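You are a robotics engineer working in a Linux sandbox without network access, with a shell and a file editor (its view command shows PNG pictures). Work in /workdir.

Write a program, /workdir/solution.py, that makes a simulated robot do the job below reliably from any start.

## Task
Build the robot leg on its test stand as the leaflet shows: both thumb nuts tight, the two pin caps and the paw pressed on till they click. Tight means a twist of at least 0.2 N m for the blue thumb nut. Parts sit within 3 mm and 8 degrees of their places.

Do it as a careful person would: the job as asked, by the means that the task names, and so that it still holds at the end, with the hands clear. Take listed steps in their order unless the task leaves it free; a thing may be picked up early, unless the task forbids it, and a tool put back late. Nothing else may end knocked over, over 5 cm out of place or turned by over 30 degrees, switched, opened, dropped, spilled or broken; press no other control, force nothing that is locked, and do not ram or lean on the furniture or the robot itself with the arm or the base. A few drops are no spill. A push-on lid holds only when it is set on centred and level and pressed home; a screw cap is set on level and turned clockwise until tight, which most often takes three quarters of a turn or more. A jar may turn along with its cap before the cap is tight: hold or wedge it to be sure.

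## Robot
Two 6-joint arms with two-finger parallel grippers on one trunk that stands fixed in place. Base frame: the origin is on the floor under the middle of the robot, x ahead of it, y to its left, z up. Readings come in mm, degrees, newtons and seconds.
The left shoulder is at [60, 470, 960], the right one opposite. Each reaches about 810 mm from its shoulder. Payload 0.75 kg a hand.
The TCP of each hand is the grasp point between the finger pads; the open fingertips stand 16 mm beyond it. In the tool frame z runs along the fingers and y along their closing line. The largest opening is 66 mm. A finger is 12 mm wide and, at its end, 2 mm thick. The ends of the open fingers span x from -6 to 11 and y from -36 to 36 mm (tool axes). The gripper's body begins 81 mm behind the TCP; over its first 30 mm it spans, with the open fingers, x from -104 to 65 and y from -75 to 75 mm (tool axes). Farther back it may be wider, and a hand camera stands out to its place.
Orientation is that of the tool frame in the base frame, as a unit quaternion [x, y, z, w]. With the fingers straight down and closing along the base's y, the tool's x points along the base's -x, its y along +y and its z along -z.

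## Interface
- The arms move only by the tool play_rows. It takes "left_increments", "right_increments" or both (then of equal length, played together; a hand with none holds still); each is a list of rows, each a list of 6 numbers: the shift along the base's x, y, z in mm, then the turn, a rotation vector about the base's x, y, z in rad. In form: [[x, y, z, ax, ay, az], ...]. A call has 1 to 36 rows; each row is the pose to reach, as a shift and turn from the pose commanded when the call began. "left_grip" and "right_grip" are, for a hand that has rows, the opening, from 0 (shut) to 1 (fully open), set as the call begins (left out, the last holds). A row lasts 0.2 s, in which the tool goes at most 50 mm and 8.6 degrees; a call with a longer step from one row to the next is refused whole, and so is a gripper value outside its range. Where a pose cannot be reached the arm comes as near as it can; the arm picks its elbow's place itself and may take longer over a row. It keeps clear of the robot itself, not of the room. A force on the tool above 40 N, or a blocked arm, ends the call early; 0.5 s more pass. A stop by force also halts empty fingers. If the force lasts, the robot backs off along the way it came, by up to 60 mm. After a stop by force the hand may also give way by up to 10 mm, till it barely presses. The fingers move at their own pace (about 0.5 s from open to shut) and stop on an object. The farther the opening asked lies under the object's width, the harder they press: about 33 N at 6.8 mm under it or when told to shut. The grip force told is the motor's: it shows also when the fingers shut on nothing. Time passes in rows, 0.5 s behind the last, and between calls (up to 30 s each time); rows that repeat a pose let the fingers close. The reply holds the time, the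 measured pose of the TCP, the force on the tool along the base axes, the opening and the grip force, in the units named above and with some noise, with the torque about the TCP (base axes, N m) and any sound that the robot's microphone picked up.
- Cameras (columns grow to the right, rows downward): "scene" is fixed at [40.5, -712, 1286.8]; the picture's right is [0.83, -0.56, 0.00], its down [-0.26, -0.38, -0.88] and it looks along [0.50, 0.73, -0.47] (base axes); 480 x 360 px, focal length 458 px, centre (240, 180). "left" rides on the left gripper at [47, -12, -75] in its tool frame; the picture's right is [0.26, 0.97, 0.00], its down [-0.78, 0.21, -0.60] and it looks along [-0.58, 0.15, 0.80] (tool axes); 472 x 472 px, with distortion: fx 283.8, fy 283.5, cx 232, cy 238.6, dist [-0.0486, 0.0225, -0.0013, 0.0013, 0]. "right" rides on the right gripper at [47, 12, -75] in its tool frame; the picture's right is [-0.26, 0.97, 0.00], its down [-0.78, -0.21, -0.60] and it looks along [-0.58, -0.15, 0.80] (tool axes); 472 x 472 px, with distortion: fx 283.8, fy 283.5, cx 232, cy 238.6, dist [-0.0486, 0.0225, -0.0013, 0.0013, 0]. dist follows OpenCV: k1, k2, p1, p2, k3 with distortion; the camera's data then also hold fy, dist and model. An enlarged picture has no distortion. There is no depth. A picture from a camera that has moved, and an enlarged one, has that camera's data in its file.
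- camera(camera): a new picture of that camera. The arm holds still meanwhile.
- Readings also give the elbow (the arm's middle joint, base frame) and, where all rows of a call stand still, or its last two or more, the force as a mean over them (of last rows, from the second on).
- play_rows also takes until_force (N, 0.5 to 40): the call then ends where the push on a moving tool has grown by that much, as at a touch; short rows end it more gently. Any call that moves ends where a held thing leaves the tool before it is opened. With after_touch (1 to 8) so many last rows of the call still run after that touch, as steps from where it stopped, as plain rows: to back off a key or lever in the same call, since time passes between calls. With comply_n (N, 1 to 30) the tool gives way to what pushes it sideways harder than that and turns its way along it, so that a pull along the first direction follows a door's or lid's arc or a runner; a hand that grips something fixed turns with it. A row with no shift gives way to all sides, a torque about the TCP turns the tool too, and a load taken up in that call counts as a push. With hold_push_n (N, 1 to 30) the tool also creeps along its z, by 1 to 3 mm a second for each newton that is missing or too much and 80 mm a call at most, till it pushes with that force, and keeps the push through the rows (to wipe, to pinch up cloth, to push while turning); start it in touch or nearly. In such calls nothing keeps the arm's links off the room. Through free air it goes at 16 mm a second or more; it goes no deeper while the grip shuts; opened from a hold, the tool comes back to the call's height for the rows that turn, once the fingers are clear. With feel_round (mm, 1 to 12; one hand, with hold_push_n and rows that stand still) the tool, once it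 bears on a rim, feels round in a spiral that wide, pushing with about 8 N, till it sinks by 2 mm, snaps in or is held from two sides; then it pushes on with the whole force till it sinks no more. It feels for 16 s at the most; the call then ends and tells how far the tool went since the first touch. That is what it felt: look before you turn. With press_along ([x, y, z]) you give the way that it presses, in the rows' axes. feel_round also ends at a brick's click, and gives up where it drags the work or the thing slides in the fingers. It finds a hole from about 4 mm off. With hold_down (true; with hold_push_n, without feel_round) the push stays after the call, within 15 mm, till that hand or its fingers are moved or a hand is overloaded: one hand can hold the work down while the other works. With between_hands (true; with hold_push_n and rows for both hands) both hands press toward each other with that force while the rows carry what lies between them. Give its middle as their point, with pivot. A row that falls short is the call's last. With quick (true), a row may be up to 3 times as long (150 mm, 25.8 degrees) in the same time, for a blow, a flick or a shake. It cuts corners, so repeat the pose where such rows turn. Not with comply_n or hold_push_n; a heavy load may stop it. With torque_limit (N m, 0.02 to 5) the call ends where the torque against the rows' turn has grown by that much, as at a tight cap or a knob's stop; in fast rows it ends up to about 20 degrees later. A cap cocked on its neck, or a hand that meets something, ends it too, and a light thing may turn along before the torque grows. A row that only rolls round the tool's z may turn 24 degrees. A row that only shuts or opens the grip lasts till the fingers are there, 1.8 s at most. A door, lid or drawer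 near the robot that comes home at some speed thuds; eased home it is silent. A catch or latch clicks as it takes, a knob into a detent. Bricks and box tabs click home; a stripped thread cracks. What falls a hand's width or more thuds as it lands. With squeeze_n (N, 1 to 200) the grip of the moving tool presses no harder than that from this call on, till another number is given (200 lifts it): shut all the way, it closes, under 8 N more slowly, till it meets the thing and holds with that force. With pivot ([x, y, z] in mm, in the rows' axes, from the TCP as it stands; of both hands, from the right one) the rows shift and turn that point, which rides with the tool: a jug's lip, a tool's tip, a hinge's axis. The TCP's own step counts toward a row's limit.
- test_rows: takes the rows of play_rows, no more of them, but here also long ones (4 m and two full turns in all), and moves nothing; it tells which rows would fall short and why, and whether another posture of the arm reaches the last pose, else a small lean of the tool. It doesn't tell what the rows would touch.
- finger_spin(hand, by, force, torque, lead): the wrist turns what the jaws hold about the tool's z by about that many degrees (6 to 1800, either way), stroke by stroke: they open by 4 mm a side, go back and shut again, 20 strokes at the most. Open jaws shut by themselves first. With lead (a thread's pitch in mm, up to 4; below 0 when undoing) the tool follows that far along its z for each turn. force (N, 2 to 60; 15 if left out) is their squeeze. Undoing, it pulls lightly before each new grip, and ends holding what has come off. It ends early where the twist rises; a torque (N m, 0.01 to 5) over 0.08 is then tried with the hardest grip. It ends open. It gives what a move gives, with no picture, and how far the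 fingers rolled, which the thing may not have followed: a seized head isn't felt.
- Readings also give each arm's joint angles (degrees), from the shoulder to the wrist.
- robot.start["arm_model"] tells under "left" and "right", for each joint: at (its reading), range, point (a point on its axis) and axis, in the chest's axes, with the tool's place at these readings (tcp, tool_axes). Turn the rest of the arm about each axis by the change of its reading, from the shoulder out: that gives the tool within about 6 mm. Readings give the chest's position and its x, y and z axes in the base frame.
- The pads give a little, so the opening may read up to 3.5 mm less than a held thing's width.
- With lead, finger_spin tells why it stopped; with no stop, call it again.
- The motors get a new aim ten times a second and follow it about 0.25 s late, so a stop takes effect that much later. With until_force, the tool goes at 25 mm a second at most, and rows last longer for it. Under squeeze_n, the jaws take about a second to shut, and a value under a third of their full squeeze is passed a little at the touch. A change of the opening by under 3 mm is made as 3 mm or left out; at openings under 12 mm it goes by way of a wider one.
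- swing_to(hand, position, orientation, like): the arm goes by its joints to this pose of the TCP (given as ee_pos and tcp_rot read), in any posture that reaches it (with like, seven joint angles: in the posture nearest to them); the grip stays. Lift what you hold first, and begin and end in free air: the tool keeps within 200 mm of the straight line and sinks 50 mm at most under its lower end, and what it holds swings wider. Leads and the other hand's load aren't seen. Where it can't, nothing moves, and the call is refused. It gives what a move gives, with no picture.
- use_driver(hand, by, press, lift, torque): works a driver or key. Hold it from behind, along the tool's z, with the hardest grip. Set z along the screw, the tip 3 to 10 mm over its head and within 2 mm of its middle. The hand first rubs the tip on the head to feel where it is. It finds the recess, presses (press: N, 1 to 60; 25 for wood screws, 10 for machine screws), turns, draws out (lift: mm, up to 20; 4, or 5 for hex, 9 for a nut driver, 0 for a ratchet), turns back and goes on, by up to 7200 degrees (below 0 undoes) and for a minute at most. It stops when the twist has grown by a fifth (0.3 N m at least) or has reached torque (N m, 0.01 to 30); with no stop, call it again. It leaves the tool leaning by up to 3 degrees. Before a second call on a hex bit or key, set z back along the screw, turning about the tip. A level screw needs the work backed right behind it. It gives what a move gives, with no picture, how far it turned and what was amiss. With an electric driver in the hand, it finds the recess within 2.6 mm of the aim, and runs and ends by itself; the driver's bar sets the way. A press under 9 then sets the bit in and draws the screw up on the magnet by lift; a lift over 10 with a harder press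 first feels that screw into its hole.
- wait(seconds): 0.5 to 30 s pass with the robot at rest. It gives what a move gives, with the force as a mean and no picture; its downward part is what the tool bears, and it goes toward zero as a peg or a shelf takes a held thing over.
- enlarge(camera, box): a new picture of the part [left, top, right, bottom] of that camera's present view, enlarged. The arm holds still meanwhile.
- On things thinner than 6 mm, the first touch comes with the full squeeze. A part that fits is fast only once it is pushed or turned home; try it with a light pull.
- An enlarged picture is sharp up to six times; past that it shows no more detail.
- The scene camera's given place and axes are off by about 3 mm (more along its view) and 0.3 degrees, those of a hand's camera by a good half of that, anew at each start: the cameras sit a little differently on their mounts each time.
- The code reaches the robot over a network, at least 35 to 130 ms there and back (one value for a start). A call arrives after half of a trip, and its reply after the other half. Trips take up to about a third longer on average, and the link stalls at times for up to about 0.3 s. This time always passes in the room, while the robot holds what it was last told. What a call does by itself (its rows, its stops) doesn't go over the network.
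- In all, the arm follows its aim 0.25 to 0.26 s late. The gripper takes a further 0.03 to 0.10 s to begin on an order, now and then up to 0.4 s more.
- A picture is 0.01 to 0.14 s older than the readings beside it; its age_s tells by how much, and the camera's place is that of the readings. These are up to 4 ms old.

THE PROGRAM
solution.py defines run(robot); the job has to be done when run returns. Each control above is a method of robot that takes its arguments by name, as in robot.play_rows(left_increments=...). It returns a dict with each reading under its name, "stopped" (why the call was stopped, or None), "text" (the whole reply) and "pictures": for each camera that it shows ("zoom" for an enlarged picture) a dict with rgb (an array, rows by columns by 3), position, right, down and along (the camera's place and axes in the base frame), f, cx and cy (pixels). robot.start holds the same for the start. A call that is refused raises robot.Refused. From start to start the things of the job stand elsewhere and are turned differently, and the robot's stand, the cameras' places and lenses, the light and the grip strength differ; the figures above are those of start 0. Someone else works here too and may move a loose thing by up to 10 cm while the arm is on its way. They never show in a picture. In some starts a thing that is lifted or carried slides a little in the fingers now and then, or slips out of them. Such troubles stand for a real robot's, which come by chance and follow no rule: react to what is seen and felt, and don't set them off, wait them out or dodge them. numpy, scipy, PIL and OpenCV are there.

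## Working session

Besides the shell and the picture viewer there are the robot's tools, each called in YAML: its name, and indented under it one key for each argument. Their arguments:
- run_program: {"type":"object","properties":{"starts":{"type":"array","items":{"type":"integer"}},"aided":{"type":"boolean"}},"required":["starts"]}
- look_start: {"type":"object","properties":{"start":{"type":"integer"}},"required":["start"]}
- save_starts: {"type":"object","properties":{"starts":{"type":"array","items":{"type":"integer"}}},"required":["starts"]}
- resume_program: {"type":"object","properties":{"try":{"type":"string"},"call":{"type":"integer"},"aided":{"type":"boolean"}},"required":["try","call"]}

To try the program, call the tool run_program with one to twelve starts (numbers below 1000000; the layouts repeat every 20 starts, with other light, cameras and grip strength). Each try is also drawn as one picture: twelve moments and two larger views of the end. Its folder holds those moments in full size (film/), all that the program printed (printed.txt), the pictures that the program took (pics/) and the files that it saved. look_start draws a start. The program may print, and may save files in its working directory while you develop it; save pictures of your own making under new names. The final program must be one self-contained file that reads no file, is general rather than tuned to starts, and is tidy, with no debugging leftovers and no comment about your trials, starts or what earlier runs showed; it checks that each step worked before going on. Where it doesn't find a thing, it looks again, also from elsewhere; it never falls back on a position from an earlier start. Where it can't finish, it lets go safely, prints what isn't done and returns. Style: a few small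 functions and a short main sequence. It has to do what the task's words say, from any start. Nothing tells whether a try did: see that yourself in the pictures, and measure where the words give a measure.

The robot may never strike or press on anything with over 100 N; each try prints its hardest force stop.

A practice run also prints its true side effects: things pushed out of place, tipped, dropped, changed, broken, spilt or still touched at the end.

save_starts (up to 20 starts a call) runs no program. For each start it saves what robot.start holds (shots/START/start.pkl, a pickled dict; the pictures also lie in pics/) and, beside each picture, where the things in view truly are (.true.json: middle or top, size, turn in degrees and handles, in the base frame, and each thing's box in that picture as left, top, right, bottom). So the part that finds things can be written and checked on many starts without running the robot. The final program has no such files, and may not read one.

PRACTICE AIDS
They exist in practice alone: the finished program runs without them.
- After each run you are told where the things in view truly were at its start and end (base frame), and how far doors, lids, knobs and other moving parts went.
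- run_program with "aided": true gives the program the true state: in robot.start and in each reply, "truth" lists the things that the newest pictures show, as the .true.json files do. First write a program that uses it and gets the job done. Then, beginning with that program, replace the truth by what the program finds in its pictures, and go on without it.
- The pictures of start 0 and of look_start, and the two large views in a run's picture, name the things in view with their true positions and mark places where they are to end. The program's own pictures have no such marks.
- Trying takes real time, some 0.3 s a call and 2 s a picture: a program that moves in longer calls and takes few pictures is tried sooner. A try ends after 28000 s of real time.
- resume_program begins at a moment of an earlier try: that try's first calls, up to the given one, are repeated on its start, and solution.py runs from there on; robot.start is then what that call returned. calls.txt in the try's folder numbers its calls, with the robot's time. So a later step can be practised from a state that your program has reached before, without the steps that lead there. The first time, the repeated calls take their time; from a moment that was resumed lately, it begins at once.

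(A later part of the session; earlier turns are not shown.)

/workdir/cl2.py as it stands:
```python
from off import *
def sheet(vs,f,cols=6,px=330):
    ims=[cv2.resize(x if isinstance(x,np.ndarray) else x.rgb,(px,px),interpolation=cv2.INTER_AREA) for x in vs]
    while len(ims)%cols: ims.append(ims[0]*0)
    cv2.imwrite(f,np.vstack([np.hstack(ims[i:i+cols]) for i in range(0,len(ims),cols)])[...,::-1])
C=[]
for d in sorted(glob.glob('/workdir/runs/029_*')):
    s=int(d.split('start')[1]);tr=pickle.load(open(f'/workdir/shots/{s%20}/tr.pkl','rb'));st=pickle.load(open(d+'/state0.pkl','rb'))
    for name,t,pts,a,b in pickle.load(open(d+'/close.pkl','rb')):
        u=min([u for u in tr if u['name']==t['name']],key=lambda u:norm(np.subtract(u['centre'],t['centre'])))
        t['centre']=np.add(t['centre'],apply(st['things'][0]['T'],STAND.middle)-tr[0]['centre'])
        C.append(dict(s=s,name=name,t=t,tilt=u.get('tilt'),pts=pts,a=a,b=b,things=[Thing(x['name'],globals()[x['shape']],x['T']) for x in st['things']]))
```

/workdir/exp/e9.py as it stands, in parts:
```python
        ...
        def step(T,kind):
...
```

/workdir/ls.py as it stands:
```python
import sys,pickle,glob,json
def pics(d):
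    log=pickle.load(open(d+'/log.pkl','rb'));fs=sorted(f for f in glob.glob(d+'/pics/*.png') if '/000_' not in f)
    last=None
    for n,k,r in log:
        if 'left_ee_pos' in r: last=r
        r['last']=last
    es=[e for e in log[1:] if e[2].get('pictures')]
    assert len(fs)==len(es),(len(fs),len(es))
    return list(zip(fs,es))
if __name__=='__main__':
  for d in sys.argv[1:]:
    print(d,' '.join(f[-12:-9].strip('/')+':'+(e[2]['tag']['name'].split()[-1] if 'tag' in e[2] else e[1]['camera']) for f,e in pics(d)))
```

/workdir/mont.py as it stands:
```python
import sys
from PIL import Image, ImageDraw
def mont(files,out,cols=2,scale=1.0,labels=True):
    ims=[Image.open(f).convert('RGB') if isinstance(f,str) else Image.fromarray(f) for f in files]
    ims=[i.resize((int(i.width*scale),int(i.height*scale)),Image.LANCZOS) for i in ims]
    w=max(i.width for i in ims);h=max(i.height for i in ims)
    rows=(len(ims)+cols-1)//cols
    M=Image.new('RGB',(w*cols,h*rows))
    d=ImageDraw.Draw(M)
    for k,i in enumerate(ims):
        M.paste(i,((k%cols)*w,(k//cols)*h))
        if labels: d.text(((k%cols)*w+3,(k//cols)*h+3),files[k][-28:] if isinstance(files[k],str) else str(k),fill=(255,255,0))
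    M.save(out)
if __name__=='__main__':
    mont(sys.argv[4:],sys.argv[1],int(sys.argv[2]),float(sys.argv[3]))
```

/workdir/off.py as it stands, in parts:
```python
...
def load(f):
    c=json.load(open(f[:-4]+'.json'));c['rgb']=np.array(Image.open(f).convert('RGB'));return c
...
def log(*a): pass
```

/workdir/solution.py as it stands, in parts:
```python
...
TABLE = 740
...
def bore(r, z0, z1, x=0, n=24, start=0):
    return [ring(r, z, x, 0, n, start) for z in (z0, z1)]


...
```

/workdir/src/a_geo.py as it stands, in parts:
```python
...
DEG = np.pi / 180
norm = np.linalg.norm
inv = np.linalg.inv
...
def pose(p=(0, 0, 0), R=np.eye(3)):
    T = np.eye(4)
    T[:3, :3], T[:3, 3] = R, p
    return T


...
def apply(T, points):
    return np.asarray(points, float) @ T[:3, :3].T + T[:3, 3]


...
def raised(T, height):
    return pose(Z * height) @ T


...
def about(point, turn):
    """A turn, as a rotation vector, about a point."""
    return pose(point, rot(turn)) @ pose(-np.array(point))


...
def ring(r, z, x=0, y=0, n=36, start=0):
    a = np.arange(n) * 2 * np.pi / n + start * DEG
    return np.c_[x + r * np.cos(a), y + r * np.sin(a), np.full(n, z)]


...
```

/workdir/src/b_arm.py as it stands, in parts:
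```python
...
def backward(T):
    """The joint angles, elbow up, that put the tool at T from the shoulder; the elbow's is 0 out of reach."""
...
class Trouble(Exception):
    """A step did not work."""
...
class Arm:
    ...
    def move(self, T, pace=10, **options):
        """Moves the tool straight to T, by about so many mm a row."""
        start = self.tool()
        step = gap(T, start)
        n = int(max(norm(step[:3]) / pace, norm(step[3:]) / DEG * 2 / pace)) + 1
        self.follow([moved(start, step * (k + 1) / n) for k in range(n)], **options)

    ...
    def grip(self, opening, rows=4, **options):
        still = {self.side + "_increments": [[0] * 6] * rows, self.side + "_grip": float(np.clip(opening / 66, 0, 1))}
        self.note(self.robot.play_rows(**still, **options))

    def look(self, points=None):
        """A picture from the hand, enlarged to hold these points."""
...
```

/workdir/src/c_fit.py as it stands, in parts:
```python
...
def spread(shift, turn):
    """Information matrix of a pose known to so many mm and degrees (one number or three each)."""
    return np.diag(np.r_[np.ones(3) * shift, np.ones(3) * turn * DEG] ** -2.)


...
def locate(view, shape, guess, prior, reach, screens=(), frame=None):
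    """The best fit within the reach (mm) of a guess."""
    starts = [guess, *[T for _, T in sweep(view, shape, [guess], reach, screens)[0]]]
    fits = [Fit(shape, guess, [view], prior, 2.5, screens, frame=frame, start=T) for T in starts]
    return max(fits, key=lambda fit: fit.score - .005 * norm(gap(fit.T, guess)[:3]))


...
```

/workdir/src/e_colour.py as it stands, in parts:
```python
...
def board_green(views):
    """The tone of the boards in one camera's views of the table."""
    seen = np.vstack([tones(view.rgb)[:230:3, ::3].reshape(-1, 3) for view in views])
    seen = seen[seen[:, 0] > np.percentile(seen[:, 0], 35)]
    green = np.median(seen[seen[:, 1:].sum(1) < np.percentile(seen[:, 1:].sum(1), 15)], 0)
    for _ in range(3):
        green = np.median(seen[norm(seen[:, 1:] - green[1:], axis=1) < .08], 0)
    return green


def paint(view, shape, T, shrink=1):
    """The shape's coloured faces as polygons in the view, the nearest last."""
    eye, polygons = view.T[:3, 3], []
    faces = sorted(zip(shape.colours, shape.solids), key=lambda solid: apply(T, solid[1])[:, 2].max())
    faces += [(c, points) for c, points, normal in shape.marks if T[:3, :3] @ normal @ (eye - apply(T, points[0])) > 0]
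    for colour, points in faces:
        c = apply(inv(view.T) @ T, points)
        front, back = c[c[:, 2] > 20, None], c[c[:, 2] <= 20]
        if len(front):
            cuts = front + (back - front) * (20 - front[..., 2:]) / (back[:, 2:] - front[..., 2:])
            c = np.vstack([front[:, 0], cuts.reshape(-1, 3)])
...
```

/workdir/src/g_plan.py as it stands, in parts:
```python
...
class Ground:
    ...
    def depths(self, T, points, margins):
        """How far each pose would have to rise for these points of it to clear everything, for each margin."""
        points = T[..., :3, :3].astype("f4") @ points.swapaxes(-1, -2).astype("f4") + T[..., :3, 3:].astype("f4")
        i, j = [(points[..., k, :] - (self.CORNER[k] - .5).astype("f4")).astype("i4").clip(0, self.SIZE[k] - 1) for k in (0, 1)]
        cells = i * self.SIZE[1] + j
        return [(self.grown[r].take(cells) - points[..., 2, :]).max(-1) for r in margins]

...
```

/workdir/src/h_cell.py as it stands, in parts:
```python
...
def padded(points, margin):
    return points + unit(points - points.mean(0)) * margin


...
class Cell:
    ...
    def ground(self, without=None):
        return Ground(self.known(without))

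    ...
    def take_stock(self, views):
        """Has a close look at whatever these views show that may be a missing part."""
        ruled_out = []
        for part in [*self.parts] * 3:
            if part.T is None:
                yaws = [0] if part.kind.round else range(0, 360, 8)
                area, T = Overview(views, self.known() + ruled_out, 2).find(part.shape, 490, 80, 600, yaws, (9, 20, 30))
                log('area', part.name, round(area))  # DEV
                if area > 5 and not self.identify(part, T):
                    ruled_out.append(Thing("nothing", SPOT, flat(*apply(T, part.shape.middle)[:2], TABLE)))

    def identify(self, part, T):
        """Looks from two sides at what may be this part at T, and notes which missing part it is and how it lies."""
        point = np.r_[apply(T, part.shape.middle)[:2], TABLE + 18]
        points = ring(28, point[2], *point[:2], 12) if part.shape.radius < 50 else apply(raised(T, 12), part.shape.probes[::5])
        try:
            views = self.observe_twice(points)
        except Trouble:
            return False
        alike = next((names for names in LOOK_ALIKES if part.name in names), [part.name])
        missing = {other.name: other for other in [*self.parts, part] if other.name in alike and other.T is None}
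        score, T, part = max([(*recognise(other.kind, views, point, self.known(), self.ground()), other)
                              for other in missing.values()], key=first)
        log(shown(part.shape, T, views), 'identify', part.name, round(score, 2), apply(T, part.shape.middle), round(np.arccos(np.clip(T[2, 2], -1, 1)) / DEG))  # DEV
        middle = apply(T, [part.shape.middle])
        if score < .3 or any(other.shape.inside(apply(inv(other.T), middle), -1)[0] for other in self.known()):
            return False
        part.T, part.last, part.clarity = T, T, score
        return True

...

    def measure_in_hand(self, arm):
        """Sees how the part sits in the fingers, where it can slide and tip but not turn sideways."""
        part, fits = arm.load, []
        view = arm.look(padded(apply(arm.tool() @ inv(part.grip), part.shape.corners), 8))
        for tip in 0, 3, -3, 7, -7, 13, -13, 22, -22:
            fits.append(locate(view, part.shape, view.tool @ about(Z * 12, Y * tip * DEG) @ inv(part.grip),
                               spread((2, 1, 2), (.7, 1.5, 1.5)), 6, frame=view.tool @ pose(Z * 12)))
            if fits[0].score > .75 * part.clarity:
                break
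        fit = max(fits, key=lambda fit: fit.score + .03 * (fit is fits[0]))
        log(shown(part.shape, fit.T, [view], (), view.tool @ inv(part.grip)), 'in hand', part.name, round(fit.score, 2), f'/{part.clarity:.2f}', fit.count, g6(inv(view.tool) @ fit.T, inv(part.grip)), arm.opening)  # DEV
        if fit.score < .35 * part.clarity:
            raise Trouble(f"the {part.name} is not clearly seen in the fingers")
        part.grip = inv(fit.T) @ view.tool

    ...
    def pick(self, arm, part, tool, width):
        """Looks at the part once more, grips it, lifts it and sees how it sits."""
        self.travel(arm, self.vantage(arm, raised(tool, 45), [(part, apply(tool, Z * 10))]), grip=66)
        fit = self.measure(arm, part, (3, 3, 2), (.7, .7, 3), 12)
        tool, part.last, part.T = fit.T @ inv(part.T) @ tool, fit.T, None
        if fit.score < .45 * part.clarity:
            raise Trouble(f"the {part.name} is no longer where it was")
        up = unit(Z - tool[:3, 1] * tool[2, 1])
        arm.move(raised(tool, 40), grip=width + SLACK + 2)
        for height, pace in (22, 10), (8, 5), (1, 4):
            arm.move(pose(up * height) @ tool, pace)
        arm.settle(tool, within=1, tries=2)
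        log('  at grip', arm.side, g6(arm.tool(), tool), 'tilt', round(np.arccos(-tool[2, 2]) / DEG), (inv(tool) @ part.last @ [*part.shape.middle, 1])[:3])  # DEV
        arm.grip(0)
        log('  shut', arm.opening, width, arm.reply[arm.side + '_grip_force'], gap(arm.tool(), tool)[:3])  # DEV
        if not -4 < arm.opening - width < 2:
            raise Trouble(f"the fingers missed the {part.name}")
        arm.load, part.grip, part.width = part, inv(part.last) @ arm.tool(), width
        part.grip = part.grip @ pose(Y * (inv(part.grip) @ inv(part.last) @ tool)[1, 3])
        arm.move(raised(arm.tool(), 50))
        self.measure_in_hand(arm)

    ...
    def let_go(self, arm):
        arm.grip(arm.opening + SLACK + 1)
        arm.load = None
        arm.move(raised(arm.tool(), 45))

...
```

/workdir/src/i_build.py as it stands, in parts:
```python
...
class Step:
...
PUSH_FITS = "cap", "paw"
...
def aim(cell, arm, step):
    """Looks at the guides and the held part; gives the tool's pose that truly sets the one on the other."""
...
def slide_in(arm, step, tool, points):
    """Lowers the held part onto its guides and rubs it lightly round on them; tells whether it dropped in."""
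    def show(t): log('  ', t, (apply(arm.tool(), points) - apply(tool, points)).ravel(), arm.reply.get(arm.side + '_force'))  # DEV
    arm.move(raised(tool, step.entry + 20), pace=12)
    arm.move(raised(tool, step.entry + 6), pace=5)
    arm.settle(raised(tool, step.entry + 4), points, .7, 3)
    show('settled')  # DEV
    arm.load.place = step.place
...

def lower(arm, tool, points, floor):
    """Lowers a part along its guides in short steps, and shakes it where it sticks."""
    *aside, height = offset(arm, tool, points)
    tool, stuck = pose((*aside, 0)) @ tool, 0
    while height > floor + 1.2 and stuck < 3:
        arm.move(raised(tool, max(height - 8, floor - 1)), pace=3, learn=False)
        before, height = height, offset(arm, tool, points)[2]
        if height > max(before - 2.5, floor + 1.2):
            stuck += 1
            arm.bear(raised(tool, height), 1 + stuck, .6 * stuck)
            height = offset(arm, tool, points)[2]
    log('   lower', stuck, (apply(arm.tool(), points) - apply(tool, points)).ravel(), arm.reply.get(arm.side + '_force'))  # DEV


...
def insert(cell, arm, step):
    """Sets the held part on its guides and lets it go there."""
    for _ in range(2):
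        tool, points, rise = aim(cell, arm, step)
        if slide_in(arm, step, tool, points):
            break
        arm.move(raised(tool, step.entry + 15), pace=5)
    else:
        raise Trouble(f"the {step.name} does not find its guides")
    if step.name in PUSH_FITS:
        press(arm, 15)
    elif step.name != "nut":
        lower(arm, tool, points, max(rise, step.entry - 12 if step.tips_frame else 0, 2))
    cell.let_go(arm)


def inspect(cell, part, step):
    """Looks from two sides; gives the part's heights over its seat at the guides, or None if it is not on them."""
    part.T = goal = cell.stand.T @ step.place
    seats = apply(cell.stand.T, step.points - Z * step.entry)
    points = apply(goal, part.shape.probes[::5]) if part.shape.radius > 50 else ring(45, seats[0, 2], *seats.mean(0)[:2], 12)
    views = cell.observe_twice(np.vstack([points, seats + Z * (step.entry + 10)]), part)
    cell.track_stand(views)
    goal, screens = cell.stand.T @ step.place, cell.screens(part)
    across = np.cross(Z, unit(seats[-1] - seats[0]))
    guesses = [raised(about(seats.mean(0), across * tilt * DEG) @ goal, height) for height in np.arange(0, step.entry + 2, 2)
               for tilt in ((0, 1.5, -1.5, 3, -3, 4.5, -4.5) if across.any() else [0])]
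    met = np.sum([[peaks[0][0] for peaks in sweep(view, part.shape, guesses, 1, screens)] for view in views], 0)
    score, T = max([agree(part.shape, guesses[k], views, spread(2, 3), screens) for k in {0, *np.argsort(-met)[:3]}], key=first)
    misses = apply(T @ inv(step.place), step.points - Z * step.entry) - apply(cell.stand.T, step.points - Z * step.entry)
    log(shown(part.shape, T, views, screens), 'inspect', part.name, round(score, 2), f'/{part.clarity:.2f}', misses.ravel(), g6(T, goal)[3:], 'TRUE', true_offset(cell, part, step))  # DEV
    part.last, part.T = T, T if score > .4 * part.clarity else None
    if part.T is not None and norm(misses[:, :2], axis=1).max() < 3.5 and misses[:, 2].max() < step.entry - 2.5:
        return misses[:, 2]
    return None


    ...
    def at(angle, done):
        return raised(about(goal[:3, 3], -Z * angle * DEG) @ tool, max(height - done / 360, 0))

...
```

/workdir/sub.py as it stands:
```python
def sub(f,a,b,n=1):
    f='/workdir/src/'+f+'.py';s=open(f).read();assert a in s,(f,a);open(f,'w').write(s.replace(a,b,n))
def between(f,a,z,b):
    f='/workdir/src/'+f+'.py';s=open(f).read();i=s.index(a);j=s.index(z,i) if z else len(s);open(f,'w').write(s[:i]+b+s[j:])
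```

```bash
cd /workdir; cat > e.py <<'E'
from sub import *
sub('d_parts','bore(5.5, 5, 9)','bore(5.95, 5, 9)')
between('h_cell','    def measure_in_hand(self, arm):','        fit = max(fits, key=lambda fit: fit.score + .03','''    def measure_in_hand(self, arm):
        """Sees how the part sits in the fingers, where it can slide, tip and turn a little."""
        part, fits = arm.load, []
        view = arm.look(padded(apply(arm.tool() @ inv(part.grip), part.shape.corners), 8))
        up = part.grip[2, :3]
        for turn in 0 * Y, 3 * Y, -3 * Y, 3 * up, -3 * up, 7 * Y, -7 * Y, 6 * up, -6 * up, 13 * Y, -13 * Y, 22 * Y, -22 * Y:
            fits.append(locate(view, part.shape, view.tool @ about(Z * 12, turn * DEG) @ inv(part.grip),
                               spread((2, 1, 2), (.7, 1.5, 1.5)), 6, frame=view.tool @ pose(Z * 12)))
            if fits[0].score > .75 * part.clarity:
                break
''')
sub('h_cell','''        tool, part.last, part.T = fit.T @ inv(part.T) @ tool, fit.T, None
        if fit.score < .45 * part.clarity:
''','''        shift = norm(apply(fit.T, part.shape.middle) - apply(part.T, part.shape.middle))
        tool, part.last, part.T = fit.T @ inv(part.T) @ tool, fit.T, None
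        if fit.score < .45 * part.clarity or shift > 5:
''')
sub('h_cell','''        point = np.r_[apply(T, part.shape.middle)[:2], TABLE + 18]
        points = ring(28, point[2], *point[:2], 12) if part.shape.radius < 50 else apply(raised(T, 12), part.shape.probes[::5])
''','''        point = apply(T, part.shape.middle)
        rise = self.ground().depths(pose(point), np.zeros((1, 3)), [3])[0] + 8
        point, T = point + Z * rise, raised(T, rise)
        points = ring(28, point[2], *point[:2], 12) if part.shape.radius < 50 else apply(T, part.shape.probes[::5])
''')
sub('h_cell','yaws, (9, 20, 30))','yaws, (9, 20, 30, 50, 70))')
between('i_build','def lower(arm, tool, points, floor):','    *aside','''def lower(arm, tool, points, floor):
    """Lowers a part along its guides in short steps and shakes it where it sticks; gives the height it is left at."""
''')
sub('i_build',"""arm.reply.get(arm.side + '_force'))  # DEV


def press(""","""arm.reply.get(arm.side + '_force'))  # DEV
    return height


def press(""")
between('i_build','    for _ in range(2):\n        tool, points, rise = aim','def inspect(','''    for _ in range(3):
        tool, points, rise = aim(cell, arm, step)
        floor = max(rise, step.entry - 12 if step.tips_frame else 0, 2)
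        if slide_in(arm, step, tool, points) and (
                step.name in (*PUSH_FITS, "nut") or lower(arm, tool, points, floor) < max(floor + 2.5, step.entry - 7)):
            break
        arm.move(raised(tool, step.entry + 15), pace=5)
    else:
        raise Trouble(f"the {step.name} does not find its guides")
    if step.name in PUSH_FITS:
        press(arm, 15)
    cell.let_go(arm)


''')
E
python e.py; ./mk full; grep -n "def between" -A8 sub.py
```

```text
3:def between(f,a,z,b):
4-    f='/workdir/src/'+f+'.py';s=open(f).read();i=s.index(a);j=s.index(z,i) if z else len(s);open(f,'w').write(s[:i]+b+s[j:])
```

run_program:
  starts: [80,82,83,84,88,91]
  aided: true

```text
start 80: the program ran to its end; ended at 3273 s after 1210 calls; force stops 0; side effects: none; picture: runs/032_start80/film.png
truly, at the start (base frame, mm): leg test stand middle [461.0, 93.0, 782.0], turned 134.0 degrees; dark thigh frame middle [396.0, 402.0, 776.0], turned -91.0 degrees; purple knee servo middle [420.0, -99.0, 773.0], turned 33.0 degrees; orange crank middle [543.0, -198.0, 761.0], turned -101.0 degrees; small knee bearing middle [411.0, -228.0, 754.0], turned -95.0 degrees; small knee bearing middle [556.0, -109.0, 754.0], turned 81.0 degrees; pale shin middle [586.0, 397.0, 765.0], turned -51.0 degrees; orange link rod middle [454.0, 401.0, 762.0], turned -91.0 degrees; aluminium spacer middle [495.0, -124.0, 761.0], turned 29.0 degrees; aluminium spacer middle [344.0, -158.0, 747.0], turned 90.0 degrees; white thigh cover middle [510.0, 401.0, 762.0], turned -91.0 degrees; white pin cap middle [487.0, -261.0, 756.0], turned -2.0 degrees; white pin cap middle [403.0, -312.0, 756.0], turned 71.0 degrees; blue thumb nut middle [658.0, -57.0, 747.0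], turned -80.0 degrees; blue thumb nut middle [662.0, -259.0, 747.0], turned 18.0 degrees; black rubber paw middle [450.0, -329.0, 756.0], turned -151.0 degrees
truly, at the end (base frame, mm): leg test stand middle [459.0, 95.0, 782.0], turned 134.0 degrees; dark thigh frame middle [473.0, 56.0, 795.0], turned 134.0 degrees; purple knee servo middle [501.0, 26.0, 781.0], turned 134.0 degrees; pale shin middle [406.0, 156.0, 802.0], turned 134.0 degrees; orange link rod middle [444.0, 49.0, 806.0], turned 134.0 degrees; aluminium spacer middle [531.0, -5.0, 796.0], turned 145.0 degrees; aluminium spacer middle [457.0, 73.0, 796.0], turned 128.0 degrees; white thigh cover middle [473.0, 56.0, 809.0], turned 134.0 degrees; white pin cap middle [484.0, 7.0, 815.0], turned -138.0 degrees; white pin cap middle [405.0, 91.0, 815.0], turned -73.0 degrees; blue thumb nut middle [457.0, 72.0, 819.0], turned 96.0 degrees; blue thumb nut middle [531.0, -5.0, 819.0], turned -1.0 degrees; black rubber paw middle [407.0, 217.0, 812.0], turned -84.0 degrees; leg frame board middle [498.0, 400.0, 753.0], turned -91.0 degrees
Trying again: the right arm stopped: stopped in row 30 (right hand): the held thing left the tool; the commanded pose is now the measured one.
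Not sure that the nut is fast.

start 82: the program ran to its end; ended at 1777 s after 659 calls; force stops 0; side effects: none; picture: runs/032_start82/film.png
truly, at the start (base frame, mm): leg test stand middle [469.0, 106.0, 782.0], turned -42.0 degrees; dark thigh frame middle [406.0, 434.0, 776.0], turned -97.0 degrees; purple knee servo middle [375.0, -156.0, 773.0], turned 159.0 degrees; orange crank middle [478.0, -230.0, 761.0], turned -8.0 degrees; small knee bearing middle [557.0, -130.0, 754.0], turned 56.0 degrees; small knee bearing middle [470.0, -72.0, 754.0], turned -118.0 degrees; pale shin middle [594.0, 409.0, 765.0], turned -57.0 degrees; orange link rod middle [464.0, 427.0, 762.0], turned -97.0 degrees; aluminium spacer middle [351.0, -201.0, 750.0], turned -53.0 degrees; aluminium spacer middle [376.0, -238.0, 761.0], turned 100.0 degrees; white thigh cover middle [519.0, 421.0, 762.0], turned -97.0 degrees; white pin cap middle [504.0, -163.0, 756.0], turned 49.0 degrees; white pin cap middle [341.0, -293.0, 745.0], turned -89.0 degrees; blue thumb nut middle [660.0, -115.0, 747.0], turned -135.0 degrees; blue thumb nut middle [571.0, -258.0, 758.0], turned -85.0 degrees; black rubber paw middle [422.0, -327.0, 756.0], turned -143.0 degrees
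truly, at the end (base frame, mm): leg test stand middle [469.0, 106.0, 782.0], turned -42.0 degrees; dark thigh frame middle [451.0, 145.0, 795.0], turned -42.0 degrees; purple knee servo middle [420.0, 173.0, 781.0], turned -41.0 degrees; orange crank middle [431.0, 178.0, 805.0], turned -41.0 degrees; pale shin middle [525.0, 51.0, 802.0], turned -41.0 degrees; orange link rod middle [478.0, 155.0, 806.0], turned -42.0 degrees; aluminium spacer middle [351.0, -201.0, 750.0], turned -53.0 degrees; aluminium spacer middle [376.0, -238.0, 761.0], turned 100.0 degrees; white thigh cover middle [519.0, 421.0, 762.0], turned -97.0 degrees; white pin cap middle [371.0, -31.0, 745.0], turned -116.0 degrees; white pin cap middle [340.0, -13.0, 748.0], turned -177.0 degrees; blue thumb nut middle [571.0, -258.0, 758.0], turned -85.0 degrees; black rubber paw middle [422.0, -327.0, 756.0], turned -143.0 degrees; leg frame board middle [507.0, 422.0, 753.0], turned -97.0 degrees
Trying again: no way to grip the cap.
Trying again: no way to grip the cap.
Trying again: no way to grip the cap.
Trying again: no way to grip the cap.
Trying again: no way to grip the cap.
Trying again: no way to grip the cap.
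GIVE UP 7 the cap could not be fitted

start 83: the program ran to its end; ended at 2590 s after 927 calls; force stops 0; side effects: none; picture: runs/032_start83/film.png
truly, at the start (base frame, mm): leg test stand middle [471.0, 170.0, 782.0], turned -172.0 degrees; dark thigh frame middle [399.0, 452.0, 776.0], turned -98.0 degrees; purple knee servo middle [530.0, -200.0, 773.0], turned 37.0 degrees; orange crank middle [397.0, 26.0, 750.0], turned 58.0 degrees; small knee bearing middle [360.0, -189.0, 750.0], turned 119.0 degrees; small knee bearing middle [367.0, -146.0, 754.0], turned 7.0 degrees; pale shin middle [587.0, 423.0, 765.0], turned -58.0 degrees; orange link rod middle [457.0, 443.0, 762.0], turned -98.0 degrees; aluminium spacer middle [485.0, -67.0, 761.0], turned -133.0 degrees; aluminium spacer middle [419.0, -126.0, 761.0], turned -116.0 degrees; white thigh cover middle [512.0, 436.0, 762.0], turned -98.0 degrees; white pin cap middle [372.0, -81.0, 756.0], turned -44.0 degrees; white pin cap middle [552.0, -251.0, 756.0], turned 32.0 degrees; blue thumb nut middle [622.0, -84.0, 758.0], turned 91.0 degrees; blue thumb nut middle [610.0, -249.0, 758.0], turned -4.0 degrees; black rubber paw middle [370.0, -250.0, 760.0], turned 135.0 degrees
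truly, at the end (base frame, mm): leg test stand middle [471.0, 170.0, 782.0], turned -172.0 degrees; dark thigh frame middle [511.0, 159.0, 795.0], turned -172.0 degrees; purple knee servo middle [553.0, 164.0, 781.0], turned -172.0 degrees; orange crank middle [549.0, 152.0, 805.0], turned -172.0 degrees; small knee bearing middle [360.0, -189.0, 750.0], turned 119.0 degrees; small knee bearing middle [428.0, 148.0, 789.0], turned 142.0 degrees; pale shin middle [391.0, 164.0, 802.0], turned -172.0 degrees; orange link rod middle [457.0, 443.0, 762.0], turned -98.0 degrees; aluminium spacer middle [485.0, -67.0, 761.0], turned -133.0 degrees; aluminium spacer middle [419.0, -126.0, 761.0], turned -116.0 degrees; white thigh cover middle [512.0, 436.0, 762.0], turned -98.0 degrees; white pin cap middle [372.0, -81.0, 756.0], turned -44.0 degrees; blue thumb nut middle [622.0, -84.0, 758.0], turned 91.0 degrees; blue thumb nut middle [610.0, -249.0, 758.0], turned -4.0 degrees; black rubber paw middle [370.0, -250.0, 760.0], turned 135.0 degrees; leg frame board middle [500.0, 437.0, 753.0], turned -98.0 degrees
Trying again: the fingers missed the bearing.
Trying again: no bearing is to be seen.
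Trying again: no bearing is to be seen.
Trying again: no bearing is to be seen.
Trying again: no way to grip the bearing.
Trying again: no way to grip the bearing.
GIVE UP 5 the bearing could not be fitted

start 84: the program ran to its end; ended at 3952 s after 1451 calls; force stops 14, the hardest at 56 N; side effects: none; picture: runs/032_start84/film.png
truly, at the start (base frame, mm): leg test stand middle [470.0, 60.0, 782.0], turned -86.0 degrees; dark thigh frame middle [351.0, 363.0, 776.0], turned -93.0 degrees; purple knee servo middle [380.0, -218.0, 773.0], turned -167.0 degrees; orange crank middle [374.0, -264.0, 761.0], turned -87.0 degrees; small knee bearing middle [492.0, -307.0, 754.0], turned -158.0 degrees; small knee bearing middle [341.0, -112.0, 743.0], turned -8.0 degrees; pale shin middle [540.0, 351.0, 765.0], turned -53.0 degrees; orange link rod middle [409.0, 359.0, 762.0], turned -93.0 degrees; aluminium spacer middle [383.0, -111.0, 747.0], turned 7.0 degrees; aluminium spacer middle [363.0, -77.0, 750.0], turned 112.0 degrees; white thigh cover middle [465.0, 357.0, 762.0], turned -93.0 degrees; white pin cap middle [494.0, -265.0, 756.0], turned -98.0 degrees; white pin cap middle [470.0, -356.0, 756.0], turned 109.0 degrees; blue thumb nut middle [595.0, -97.0, 747.0], turned -84.0 degrees; blue thumb nut middle [529.0, -151.0, 758.0], turned 95.0 degrees; black rubber paw middle [384.0, -328.0, 760.0], turned 61.0 degrees
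truly, at the end (base frame, mm): leg test stand middle [470.0, 60.0, 782.0], turned -86.0 degrees; dark thigh frame middle [484.0, 100.0, 795.0], turned -87.0 degrees; purple knee servo middle [482.0, 141.0, 781.0], turned -87.0 degrees; orange crank middle [493.0, 136.0, 805.0], turned -87.0 degrees; small knee bearing middle [460.0, -15.0, 753.0], turned -1.0 degrees; small knee bearing middle [489.0, 16.0, 789.0], turned 155.0 degrees; pale shin middle [470.0, -20.0, 802.0], turned -86.0 degrees; orange link rod middle [409.0, 359.0, 762.0], turned -93.0 degrees; aluminium spacer middle [383.0, -111.0, 747.0], turned 7.0 degrees; aluminium spacer middle [363.0, -77.0, 750.0], turned 112.0 degrees; white thigh cover middle [465.0, 357.0, 762.0], turned -93.0 degrees; white pin cap middle [470.0, -356.0, 756.0], turned 109.0 degrees; blue thumb nut middle [595.0, -97.0, 747.0], turned -84.0 degrees; blue thumb nut middle [478.0, -154.0, 758.0], turned 92.0 degrees; black rubber paw middle [384.0, -328.0, 760.0], turned 61.0 degrees; leg frame board middle [453.0, 357.0, 753.0], turned -93.0 degrees
Trying again: the right arm stopped: stopped in row 8 (right hand): the held thing left the tool; the commanded pose is now the measured one.
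Trying again: no bearing is to be seen.
Trying again: no bearing is to be seen.
Trying again: no bearing is to be seen.
Trying again: no bearing is to be seen.
Trying again: no bearing is to be seen.
Trying again: no bearing is to be seen.
GIVE UP 5 the bearing could not be fitted

start 88: the program ran to its end; ended at 3953 s after 1371 calls; force stops 0; side effects: none; picture: runs/032_start88/film.png
truly, at the start (base frame, mm): leg test stand middle [420.0, 67.0, 782.0], turned -166.0 degrees; dark thigh frame middle [353.0, 346.0, 776.0], turned -90.0 degrees; purple knee servo middle [492.0, -303.0, 773.0], turned 165.0 degrees; orange crank middle [453.0, -112.0, 758.0], turned -66.0 degrees; small knee bearing middle [316.0, -78.0, 743.0], turned 146.0 degrees; small knee bearing middle [368.0, -64.0, 743.0], turned -85.0 degrees; pale shin middle [543.0, 343.0, 765.0], turned -50.0 degrees; orange link rod middle [411.0, 345.0, 762.0], turned -90.0 degrees; aluminium spacer middle [299.0, -227.0, 750.0], turned -178.0 degrees; aluminium spacer middle [513.0, -112.0, 750.0], turned -103.0 degrees; white thigh cover middle [467.0, 346.0, 762.0], turned -90.0 degrees; white pin cap middle [393.0, -167.0, 756.0], turned -132.0 degrees; white pin cap middle [334.0, -315.0, 756.0], turned 0.0 degrees; blue thumb nut middle [616.0, -209.0, 747.0], turned -90.0 degrees; blue thumb nut middle [624.0, -256.0, 747.0], turned -52.0 degrees; black rubber paw middle [358.0, -384.0, 754.0], turned -22.0 degrees
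truly, at the end (base frame, mm): leg test stand middle [422.0, 66.0, 782.0], turned -166.0 degrees; dark thigh frame middle [463.0, 59.0, 795.0], turned -166.0 degrees; purple knee servo middle [504.0, 70.0, 781.0], turned -166.0 degrees; orange crank middle [501.0, 58.0, 805.0], turned -166.0 degrees; small knee bearing middle [382.0, 39.0, 789.0], turned 103.0 degrees; small knee bearing middle [382.0, 39.0, 800.0], turned 134.0 degrees; pale shin middle [344.0, 52.0, 802.0], turned -166.0 degrees; orange link rod middle [456.0, 31.0, 806.0], turned -166.0 degrees; aluminium spacer middle [544.0, 79.0, 796.0], turned 50.0 degrees; white thigh cover middle [463.0, 59.0, 809.0], turned -166.0 degrees; white pin cap middle [400.0, 17.0, 815.0], turned 47.0 degrees; white pin cap middle [512.0, 46.0, 815.0], turned -170.0 degrees; blue thumb nut middle [440.0, 53.0, 819.0], turned -49.0 degrees; blue thumb nut middle [544.0, 79.0, 819.0], turned -6.0 degrees; black rubber paw middle [293.0, 83.0, 812.0], turned 148.0 degrees; leg frame board middle [455.0, 345.0, 753.0], turned -90.0 degrees

start 91: the program ran to its end; ended at 2809 s after 1102 calls; force stops 0; side effects: none; picture: runs/032_start91/film.png
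truly, at the start (base frame, mm): leg test stand middle [487.0, 150.0, 782.0], turned -82.0 degrees; dark thigh frame middle [353.0, 446.0, 776.0], turned -90.0 degrees; purple knee servo middle [453.0, -172.0, 773.0], turned -12.0 degrees; orange crank middle [489.0, -87.0, 761.0], turned 67.0 degrees; small knee bearing middle [328.0, 22.0, 743.0], turned -86.0 degrees; small knee bearing middle [378.0, -213.0, 754.0], turned 119.0 degrees; pale shin middle [543.0, 443.0, 765.0], turned -50.0 degrees; orange link rod middle [411.0, 445.0, 762.0], turned -90.0 degrees; aluminium spacer middle [371.0, -84.0, 761.0], turned -66.0 degrees; aluminium spacer middle [483.0, -214.0, 761.0], turned 140.0 degrees; white thigh cover middle [467.0, 446.0, 762.0], turned -90.0 degrees; white pin cap middle [323.0, -99.0, 756.0], turned 33.0 degrees; white pin cap middle [305.0, -253.0, 745.0], turned 89.0 degrees; blue thumb nut middle [576.0, -44.0, 758.0], turned -15.0 degrees; blue thumb nut middle [569.0, -243.0, 758.0], turned 138.0 degrees; black rubber paw middle [480.0, -312.0, 749.0], turned 94.0 degrees
truly, at the end (base frame, mm): leg test stand middle [487.0, 150.0, 782.0], turned -81.0 degrees; dark thigh frame middle [498.0, 191.0, 795.0], turned -82.0 degrees; purple knee servo middle [491.0, 232.0, 781.0], turned -82.0 degrees; orange crank middle [503.0, 229.0, 805.0], turned -81.0 degrees; small knee bearing middle [510.0, 108.0, 789.0], turned -97.0 degrees; pale shin middle [494.0, 71.0, 802.0], turned -81.0 degrees; orange link rod middle [524.0, 181.0, 806.0], turned 98.0 degrees; aluminium spacer middle [501.0, 168.0, 796.0], turned 15.0 degrees; white thigh cover middle [498.0, 190.0, 809.0], turned -81.0 degrees; white pin cap middle [516.0, 238.0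, 815.0], turned 113.0 degrees; white pin cap middle [533.0, 124.0, 815.0], turned 51.0 degrees; blue thumb nut middle [501.0, 167.0, 819.0], turned -93.0 degrees; blue thumb nut middle [485.0, 273.0, 819.0], turned -52.0 degrees; black rubber paw middle [458.0, 23.0, 812.0], turned 56.0 degrees; leg frame board middle [455.0, 445.0, 753.0], turned -90.0 degrees
```

```bash
cd /workdir; ./rep 032 120 | grep -v "torque grew\|heard" | uniq; ./sh 032_start80 12 14 140 | grep -E "twist|inspect|STATE" | ./sq 140
```

```text
== runs/032_start80 16 STATE 15 call 1207 t 2401 cpu 364
:STOP stopped in row 6 (left hand): the arm was blocked; the commanded pose is now the measured one
2:STOP stopped in row 30 (right hand): the held thing left the tool; the commanded pose is now the measured one
2:TROUBLE the right arm stopped: stopped in row 30 (right hand): the held thing left the tool; the commanded pose is now
5: poke left 30 [2.5 -1.4 2.7 -.3 -.6 .1]
12: twist right 80 30 turned 2252 [.02, -.09, -.19] 24.5
12: twist right 80 30 turned 15 [.06, -.08, -.08] 24.5
13: twist left 180 0 turned 2311 [.05, .11, -.22] 24.5
13: twist left 180 0 turned 192 [.03, .14, -.18] 24.5
13: twist left 180 0 turned 205 [0, .1, -.19] 24.5
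15:DONE
== runs/032_start82 8 STATE 7 call 515 t 1060 cpu 287
:STOP stopped in row 4 (left hand): the arm was blocked; the commanded pose is now the measured one
7:STOP stopped in row 5 (left hand): the arm was blocked (hand on something outside); the commanded pose is now the meas
7:TROUBLE no way to grip the cap
7:GIVE UP 7 the cap could not be fitted
== runs/032_start83 6 STATE 5 call 379 t 924 cpu 265
5:TROUBLE the fingers missed the bearing
5:TROUBLE no bearing is to be seen
5:TROUBLE no way to grip the bearing
5:GIVE UP 5 the bearing could not be fitted
== runs/032_start84 6 STATE 5 call 539 t 1115 cpu 319
:STOP stopped in row 35 (left hand): the force on the tool passed its limit at 52 N (the readings are from after the sto
3:STOP stopped in row 8 (right hand): the held thing left the tool; the commanded pose is now the measured one
3:TROUBLE the right arm stopped: stopped in row 8 (right hand): the held thing left the tool; the commanded pose is now 
3:NOT SEATED
3:STOP stopped in row 24 (left hand): the force on the tool passed its limit at 56 N (the readings are from after the st
5:STOP stopped in row 24 (left hand): the force on the tool passed its limit at 41 N (the readings are from after the st
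5:STOP stopped in row 24 (left hand): the force on the tool passed its limit at 53 N (the readings are from after the st
5:STOP stopped in row 3 (left hand): the force on the tool passed its limit at 56 N (the readings are from after the sto
5:TROUBLE no bearing is to be seen
5:STOP stopped in row 6 (left hand): the arm was blocked (hand on something outside); the commanded pose is now the meas
5:TROUBLE no bearing is to be seen
5:STOP stopped in row 25 (left hand): the force on the tool passed its limit at 55 N (the readings are from after the st
5:STOP stopped in row 3 (left hand): the force on the tool passed its limit at 56 N (the readings are from after the sto
5:TROUBLE no bearing is to be seen
5:STOP stopped in row 24 (left hand): the force on the tool passed its limit at 56 N (the readings are from after the st
5:TROUBLE no bearing is to be seen
5:STOP stopped in row 24 (left hand): the force on the tool passed its limit at 56 N (the readings are from after the st
5:STOP stopped in row 4 (left hand): the force on the tool passed its limit at 56 N (the readings are from after the sto
5:STOP stopped in row 24 (left hand): the force on the tool passed its limit at 53 N (the readings are from after the st
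5:TROUBLE no bearing is to be seen
5:STOP stopped in row 24 (left hand): the force on the tool passed its limit at 53 N (the readings are from after the st
5:STOP stopped in row 25 (left hand): the force on the tool passed its limit at 53 N (the readings are from after the st
5:STOP stopped in row 4 (left hand): the force on the tool passed its limit at 56 N (the readings are from after the sto
5:TROUBLE no bearing is to be seen
5:GIVE UP 5 the bearing could not be fitted
== runs/032_start88 16 STATE 15 call 1368 t 2589 cpu 556
12: twist left 120 20 turned 2204 [-.11, -.07, -.22] 24.3
12: twist left 120 20 turned 16 [-.01, -.2, -.28] 24.3
13:STOP stopped in row 8 (left hand): the arm was blocked (hand on something outside); the commanded pose is now the mea
13: twist left 180 0 turned 2181 [.09, .18, -.25] 24.3
13: twist left 180 0 turned 4 [-.02, .12, -.31] 24.8
15:DONE
== runs/032_start91 16 STATE 15 call 1099 t 2050 cpu 345
12: twist left 180 0 turned 2194 [-.01, .1, -.24] 24.3
12: twist left 180 0 turned 6 [0, .09, -.31] 24.3
13: twist left 180 0 turned 2194 [-.08, .01, -.17] 24.3
13: twist left 180 0 turned 7 [-.09, .02, -.26] 24.3
15:DONE
STATE 12 call 791 t 1440 cpu 333
#101 inspect nut .49 /.70 [.3 0 5.7] [-.5 -.5 -.3] TRUE [0 -1 6]
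 twist right 80 30 turned 2252 [.02, -.09, -.19] 24.5
#102 inspect nut .47 /.70 [.3 -0 -.3] [-.4 -.2 .1] TRUE [0 1 0]
 twist right 80 30 turned 15 [.06, -.08, -.08] 24.5
#103 inspect nut .47 /.70 [.5 0 -.4] [-.7 -.3 .1] TRUE [1 1 0]
STATE 13 call 979 t 1965 cpu 343
#108 inspect nut .52 /.62 [.5 .1 5.3] [-.1 .5 .2] TRUE [1 0 6]
 twist left 180 0 turned 2311 [.05, .11, -.22] 24.5
#109 inspect nut .53 /.62 [.7 -.1 -.3] [-.6 -.4 -.1] TRUE [1 0 0]
 twist left 180 0 turned 192 [.03, .14, -.18] 24.5
#110 inspect nut .5 /.62 [.4 -0 -.4] [-.2 .3 .1] TRUE [0 -1 0]
 twist left 180 0 turned 205 [0, .1, -.19] 24.5
#111 inspect nut .49 /.62 [.4 -0 -.4] [-.4 .2 .1] TRUE [0 0 0]
STATE 14 call 1149 t 2325 cpu 353
```

```bash
cd /workdir; cat > t4.py <<'E'
from off import *
for d in sys.argv[1:]:
    L=pickle.load(open(d+'/log.pkl','rb'));seen=set()
    for i,(n,k,r) in enumerate(L):
        s=r.get('stopped')
        if s and ('blocked' in s or 'force' in s):
            side='left' if 'left' in s else 'right';p=np.array(r[side+'_ee_pos']);key=tuple((p/60).round())
            if key in seen: continue
            seen.add(key);R=Rotation.from_quat(r[side+'_tcp_rot']).as_matrix()
            print(d[-2:],i,s[11:75],p.round(),'z',R[:,2],'F',r[side+'_force'],'el',np.round(r[side+'_elbow']),'q',backward(inv(pose((60,470 if side=='left' else -470,960)))@pose(p,R)).round(),len(k[side+'_increments']))
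E
python t4.py runs/032_* | ./sq 250
```

```text
80 124 row 6 (left hand): the arm was blocked; the commanded pose is no [391 684 821] z [.04 .04 -1] F [2.1, 1.1, -.6] el [194 556 1221] q [33 20 112 1 45 -103] 9
82 121 row 4 (left hand): the arm was blocked; the commanded pose is no [391 686 821] z [.08 .01 -1] F [1.2, .5, .6] el [191 559 1222] q [34 20 112 -3 44 -108] 8
84 148 row 35 (left hand): the force on the tool passed its limit at 52 [288 644 814] z [.02 -.05 -1] F [1.8, 1.5, -1.2] el [139 535 1248] q [39 8 133 -5 40 96] 36
84 756 row 6 (left hand): the arm was blocked (hand on something outsid [311 700 819] z [.06 -.02 -1] F [-.5, -2.2, 2.5] el [152 560 1237] q [44 14 123 -5 42 110] 9
88 1177 row 8 (left hand): the arm was blocked (hand on something outsid [318 627 814] z [.01 -.06 -1] F [-2.6, -1.6, .3] el [156 533 1244] q [33 11 129 -5 41 -124] 36
```

View /workdir/runs/032_start84/film.png

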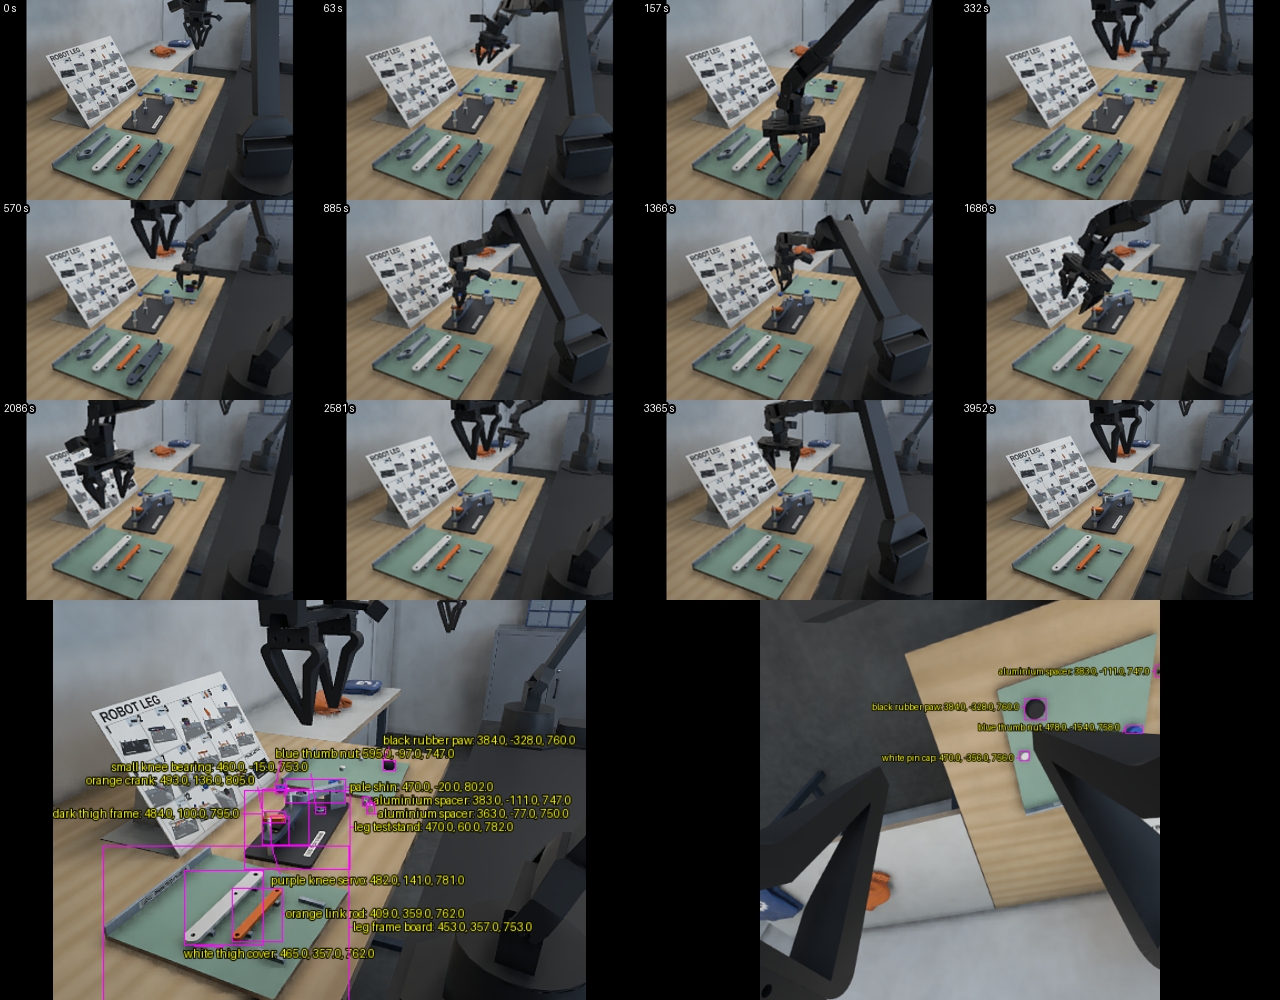

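```bash
cd /workdir; for s in 80 82 84; do sed -n '1,/^STATE 0/p' runs/032_start$s/out.txt | grep -E -B1 "STOP|identify [a-z]* 0\.[012]|identify [a-z]* 0\.0" | grep -v "^--" | ./sq 70 | tr '\n' ';'; echo; done; ls runs/032_start84/pics | head -8; python mont.py v/a.png 3 0.9 $(ls runs/032_start84/pics/*.png | sed -n '4,6p') $(ls runs/032_start80/pics/*.png | sed -n '4,6p')
```

```text
area nut 178;STOP stopped in row 6 (left hand): the arm was blocked; the commanded ;area spacer 102;#15 identify spacer .04 [487.6 -97.8 769.9] 115;area spacer 76;#16 identify spacer .14 [598 -473.9 751] 113;
area nut 125;STOP stopped in row 4 (left hand): the arm was blocked; the commanded ;area nut 84;#13 identify nut .26 [292.9 641.9 757.3] 132;area nut 14;#16 identify nut .02 [383.7 687.2 755.1] 61;
area nut 419;#8 identify nut .23 [529.3 -136.1 766.7] 68;area nut 307;STOP stopped in row 35 (left hand): the force on the tool passed its l;area nut 283;#16 identify nut .25 [250 589.7 758.9] 59;
000_left.json
000_left.png
000_right.json
000_right.png
000_scene.json
000_scene.png
005_zoom.json
005_zoom.png
```

View /workdir/v/a.png

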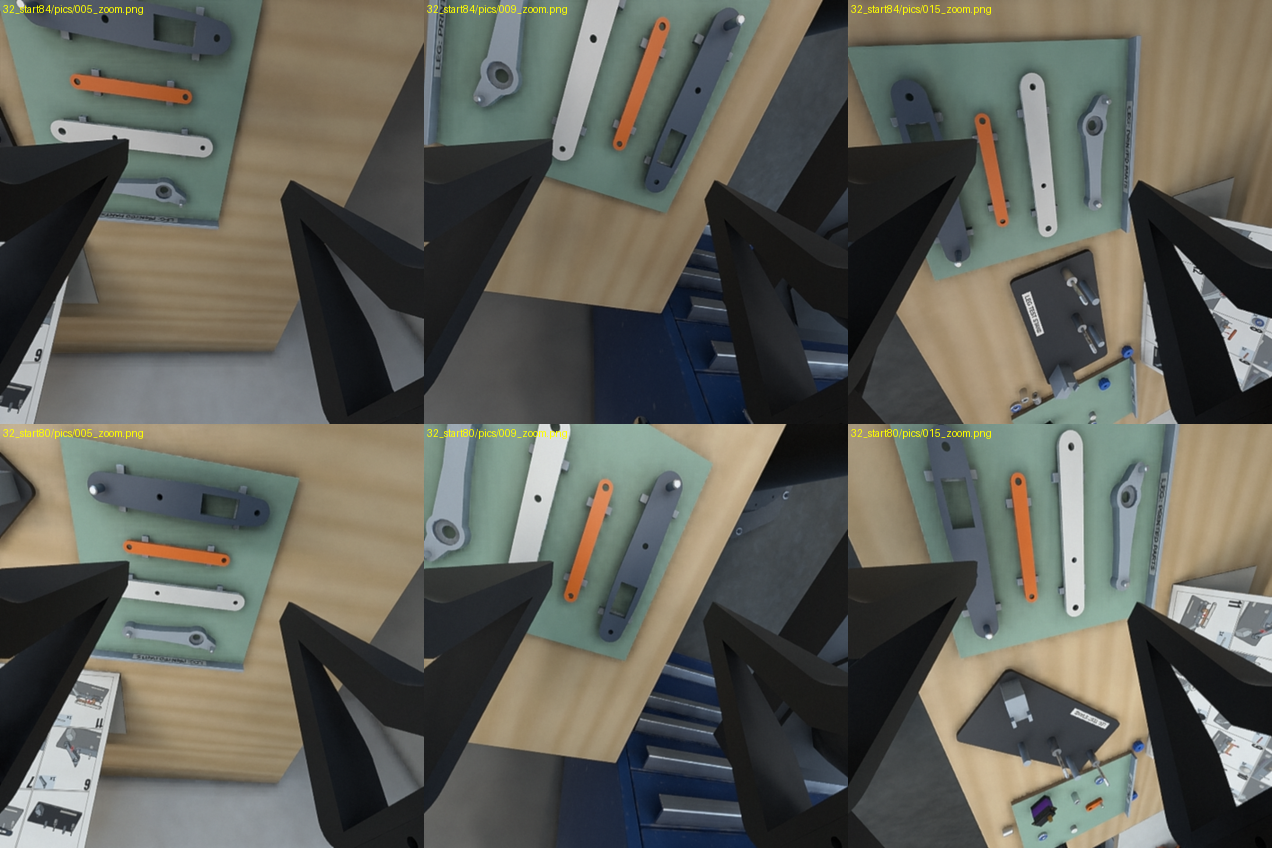

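```bash
cd /workdir; cat t_stock.py | head -30; cat ls.py | head -20
```

```text
from cl2 import *
import off
off.log=lambda *a:o.append(f'{a[2]}:')
ims=[]
for d in sorted(glob.glob('/workdir/runs/029_*')):
    s=int(d.split('start')[1]);cs=[c for c in C if c['s']==s];views=[unpack(x) for x in pickle.load(open(d+'/survey.pkl','rb'))]
    cell=Cell.__new__(Cell);cell.things=cs[0]['things']+[Thing('cradles',CRADLES,cs[0]['things'][1].T)];cell.parts=[]
    for n in ['frame','shin','cover','rod','servo','crank','paw','nut','nut','bearing','bearing','cap','cap','spacer','spacer']:
        p=Thing(n,KINDS[n].shape);p.kind=KINDS[n];cell.parts.append(p)
    cell.things+=cell.parts;left=list(cs);o=[]
    def identify(part,T):
        m=apply(T,part.shape.middle)[:2];al=([x for x in LOOK_ALIKES if part.name in x] or [[part.name]])[0]
        near=[c for c in left if c['name'] in al and norm(c['t']['centre'][:2]-m)<20]
        if not near: o.append(f'X{part.name}{m.round().astype(int)}');return False
        c=min(near,key=lambda c:norm(c['t']['centre'][:2]-m));left[:]=[x for x in left if x is not c];p=[p for p in cell.parts if p.name==c['name'] and p.T is None][0];p.T=truthpose(c['t']);o.append(f"{c['name'][:2]}{norm(c['t']['centre'][:2]-m):.0f}");return True
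    cell.identify=identify;t=time.time();cell.take_stock(views);print(s,round(time.time()-t),*o,'LEFT',[(c['name'],c['t']['centre'][:2].round()) for c in left])
import sys,pickle,glob,json
def pics(d):
    log=pickle.load(open(d+'/log.pkl','rb'));fs=sorted(f for f in glob.glob(d+'/pics/*.png') if '/000_' not in f)
    last=None
    for n,k,r in log:
        if 'left_ee_pos' in r: last=r
        r['last']=last
    es=[e for e in log[1:] if e[2].get('pictures')]
    assert len(fs)==len(es),(len(fs),len(es))
    return list(zip(fs,es))
if __name__=='__main__':
  for d in sys.argv[1:]:
    print(d,' '.join(f[-12:-9].strip('/')+':'+(e[2]['tag']['name'].split()[-1] if 'tag' in e[2] else e[1]['camera']) for f,e in pics(d)))
```

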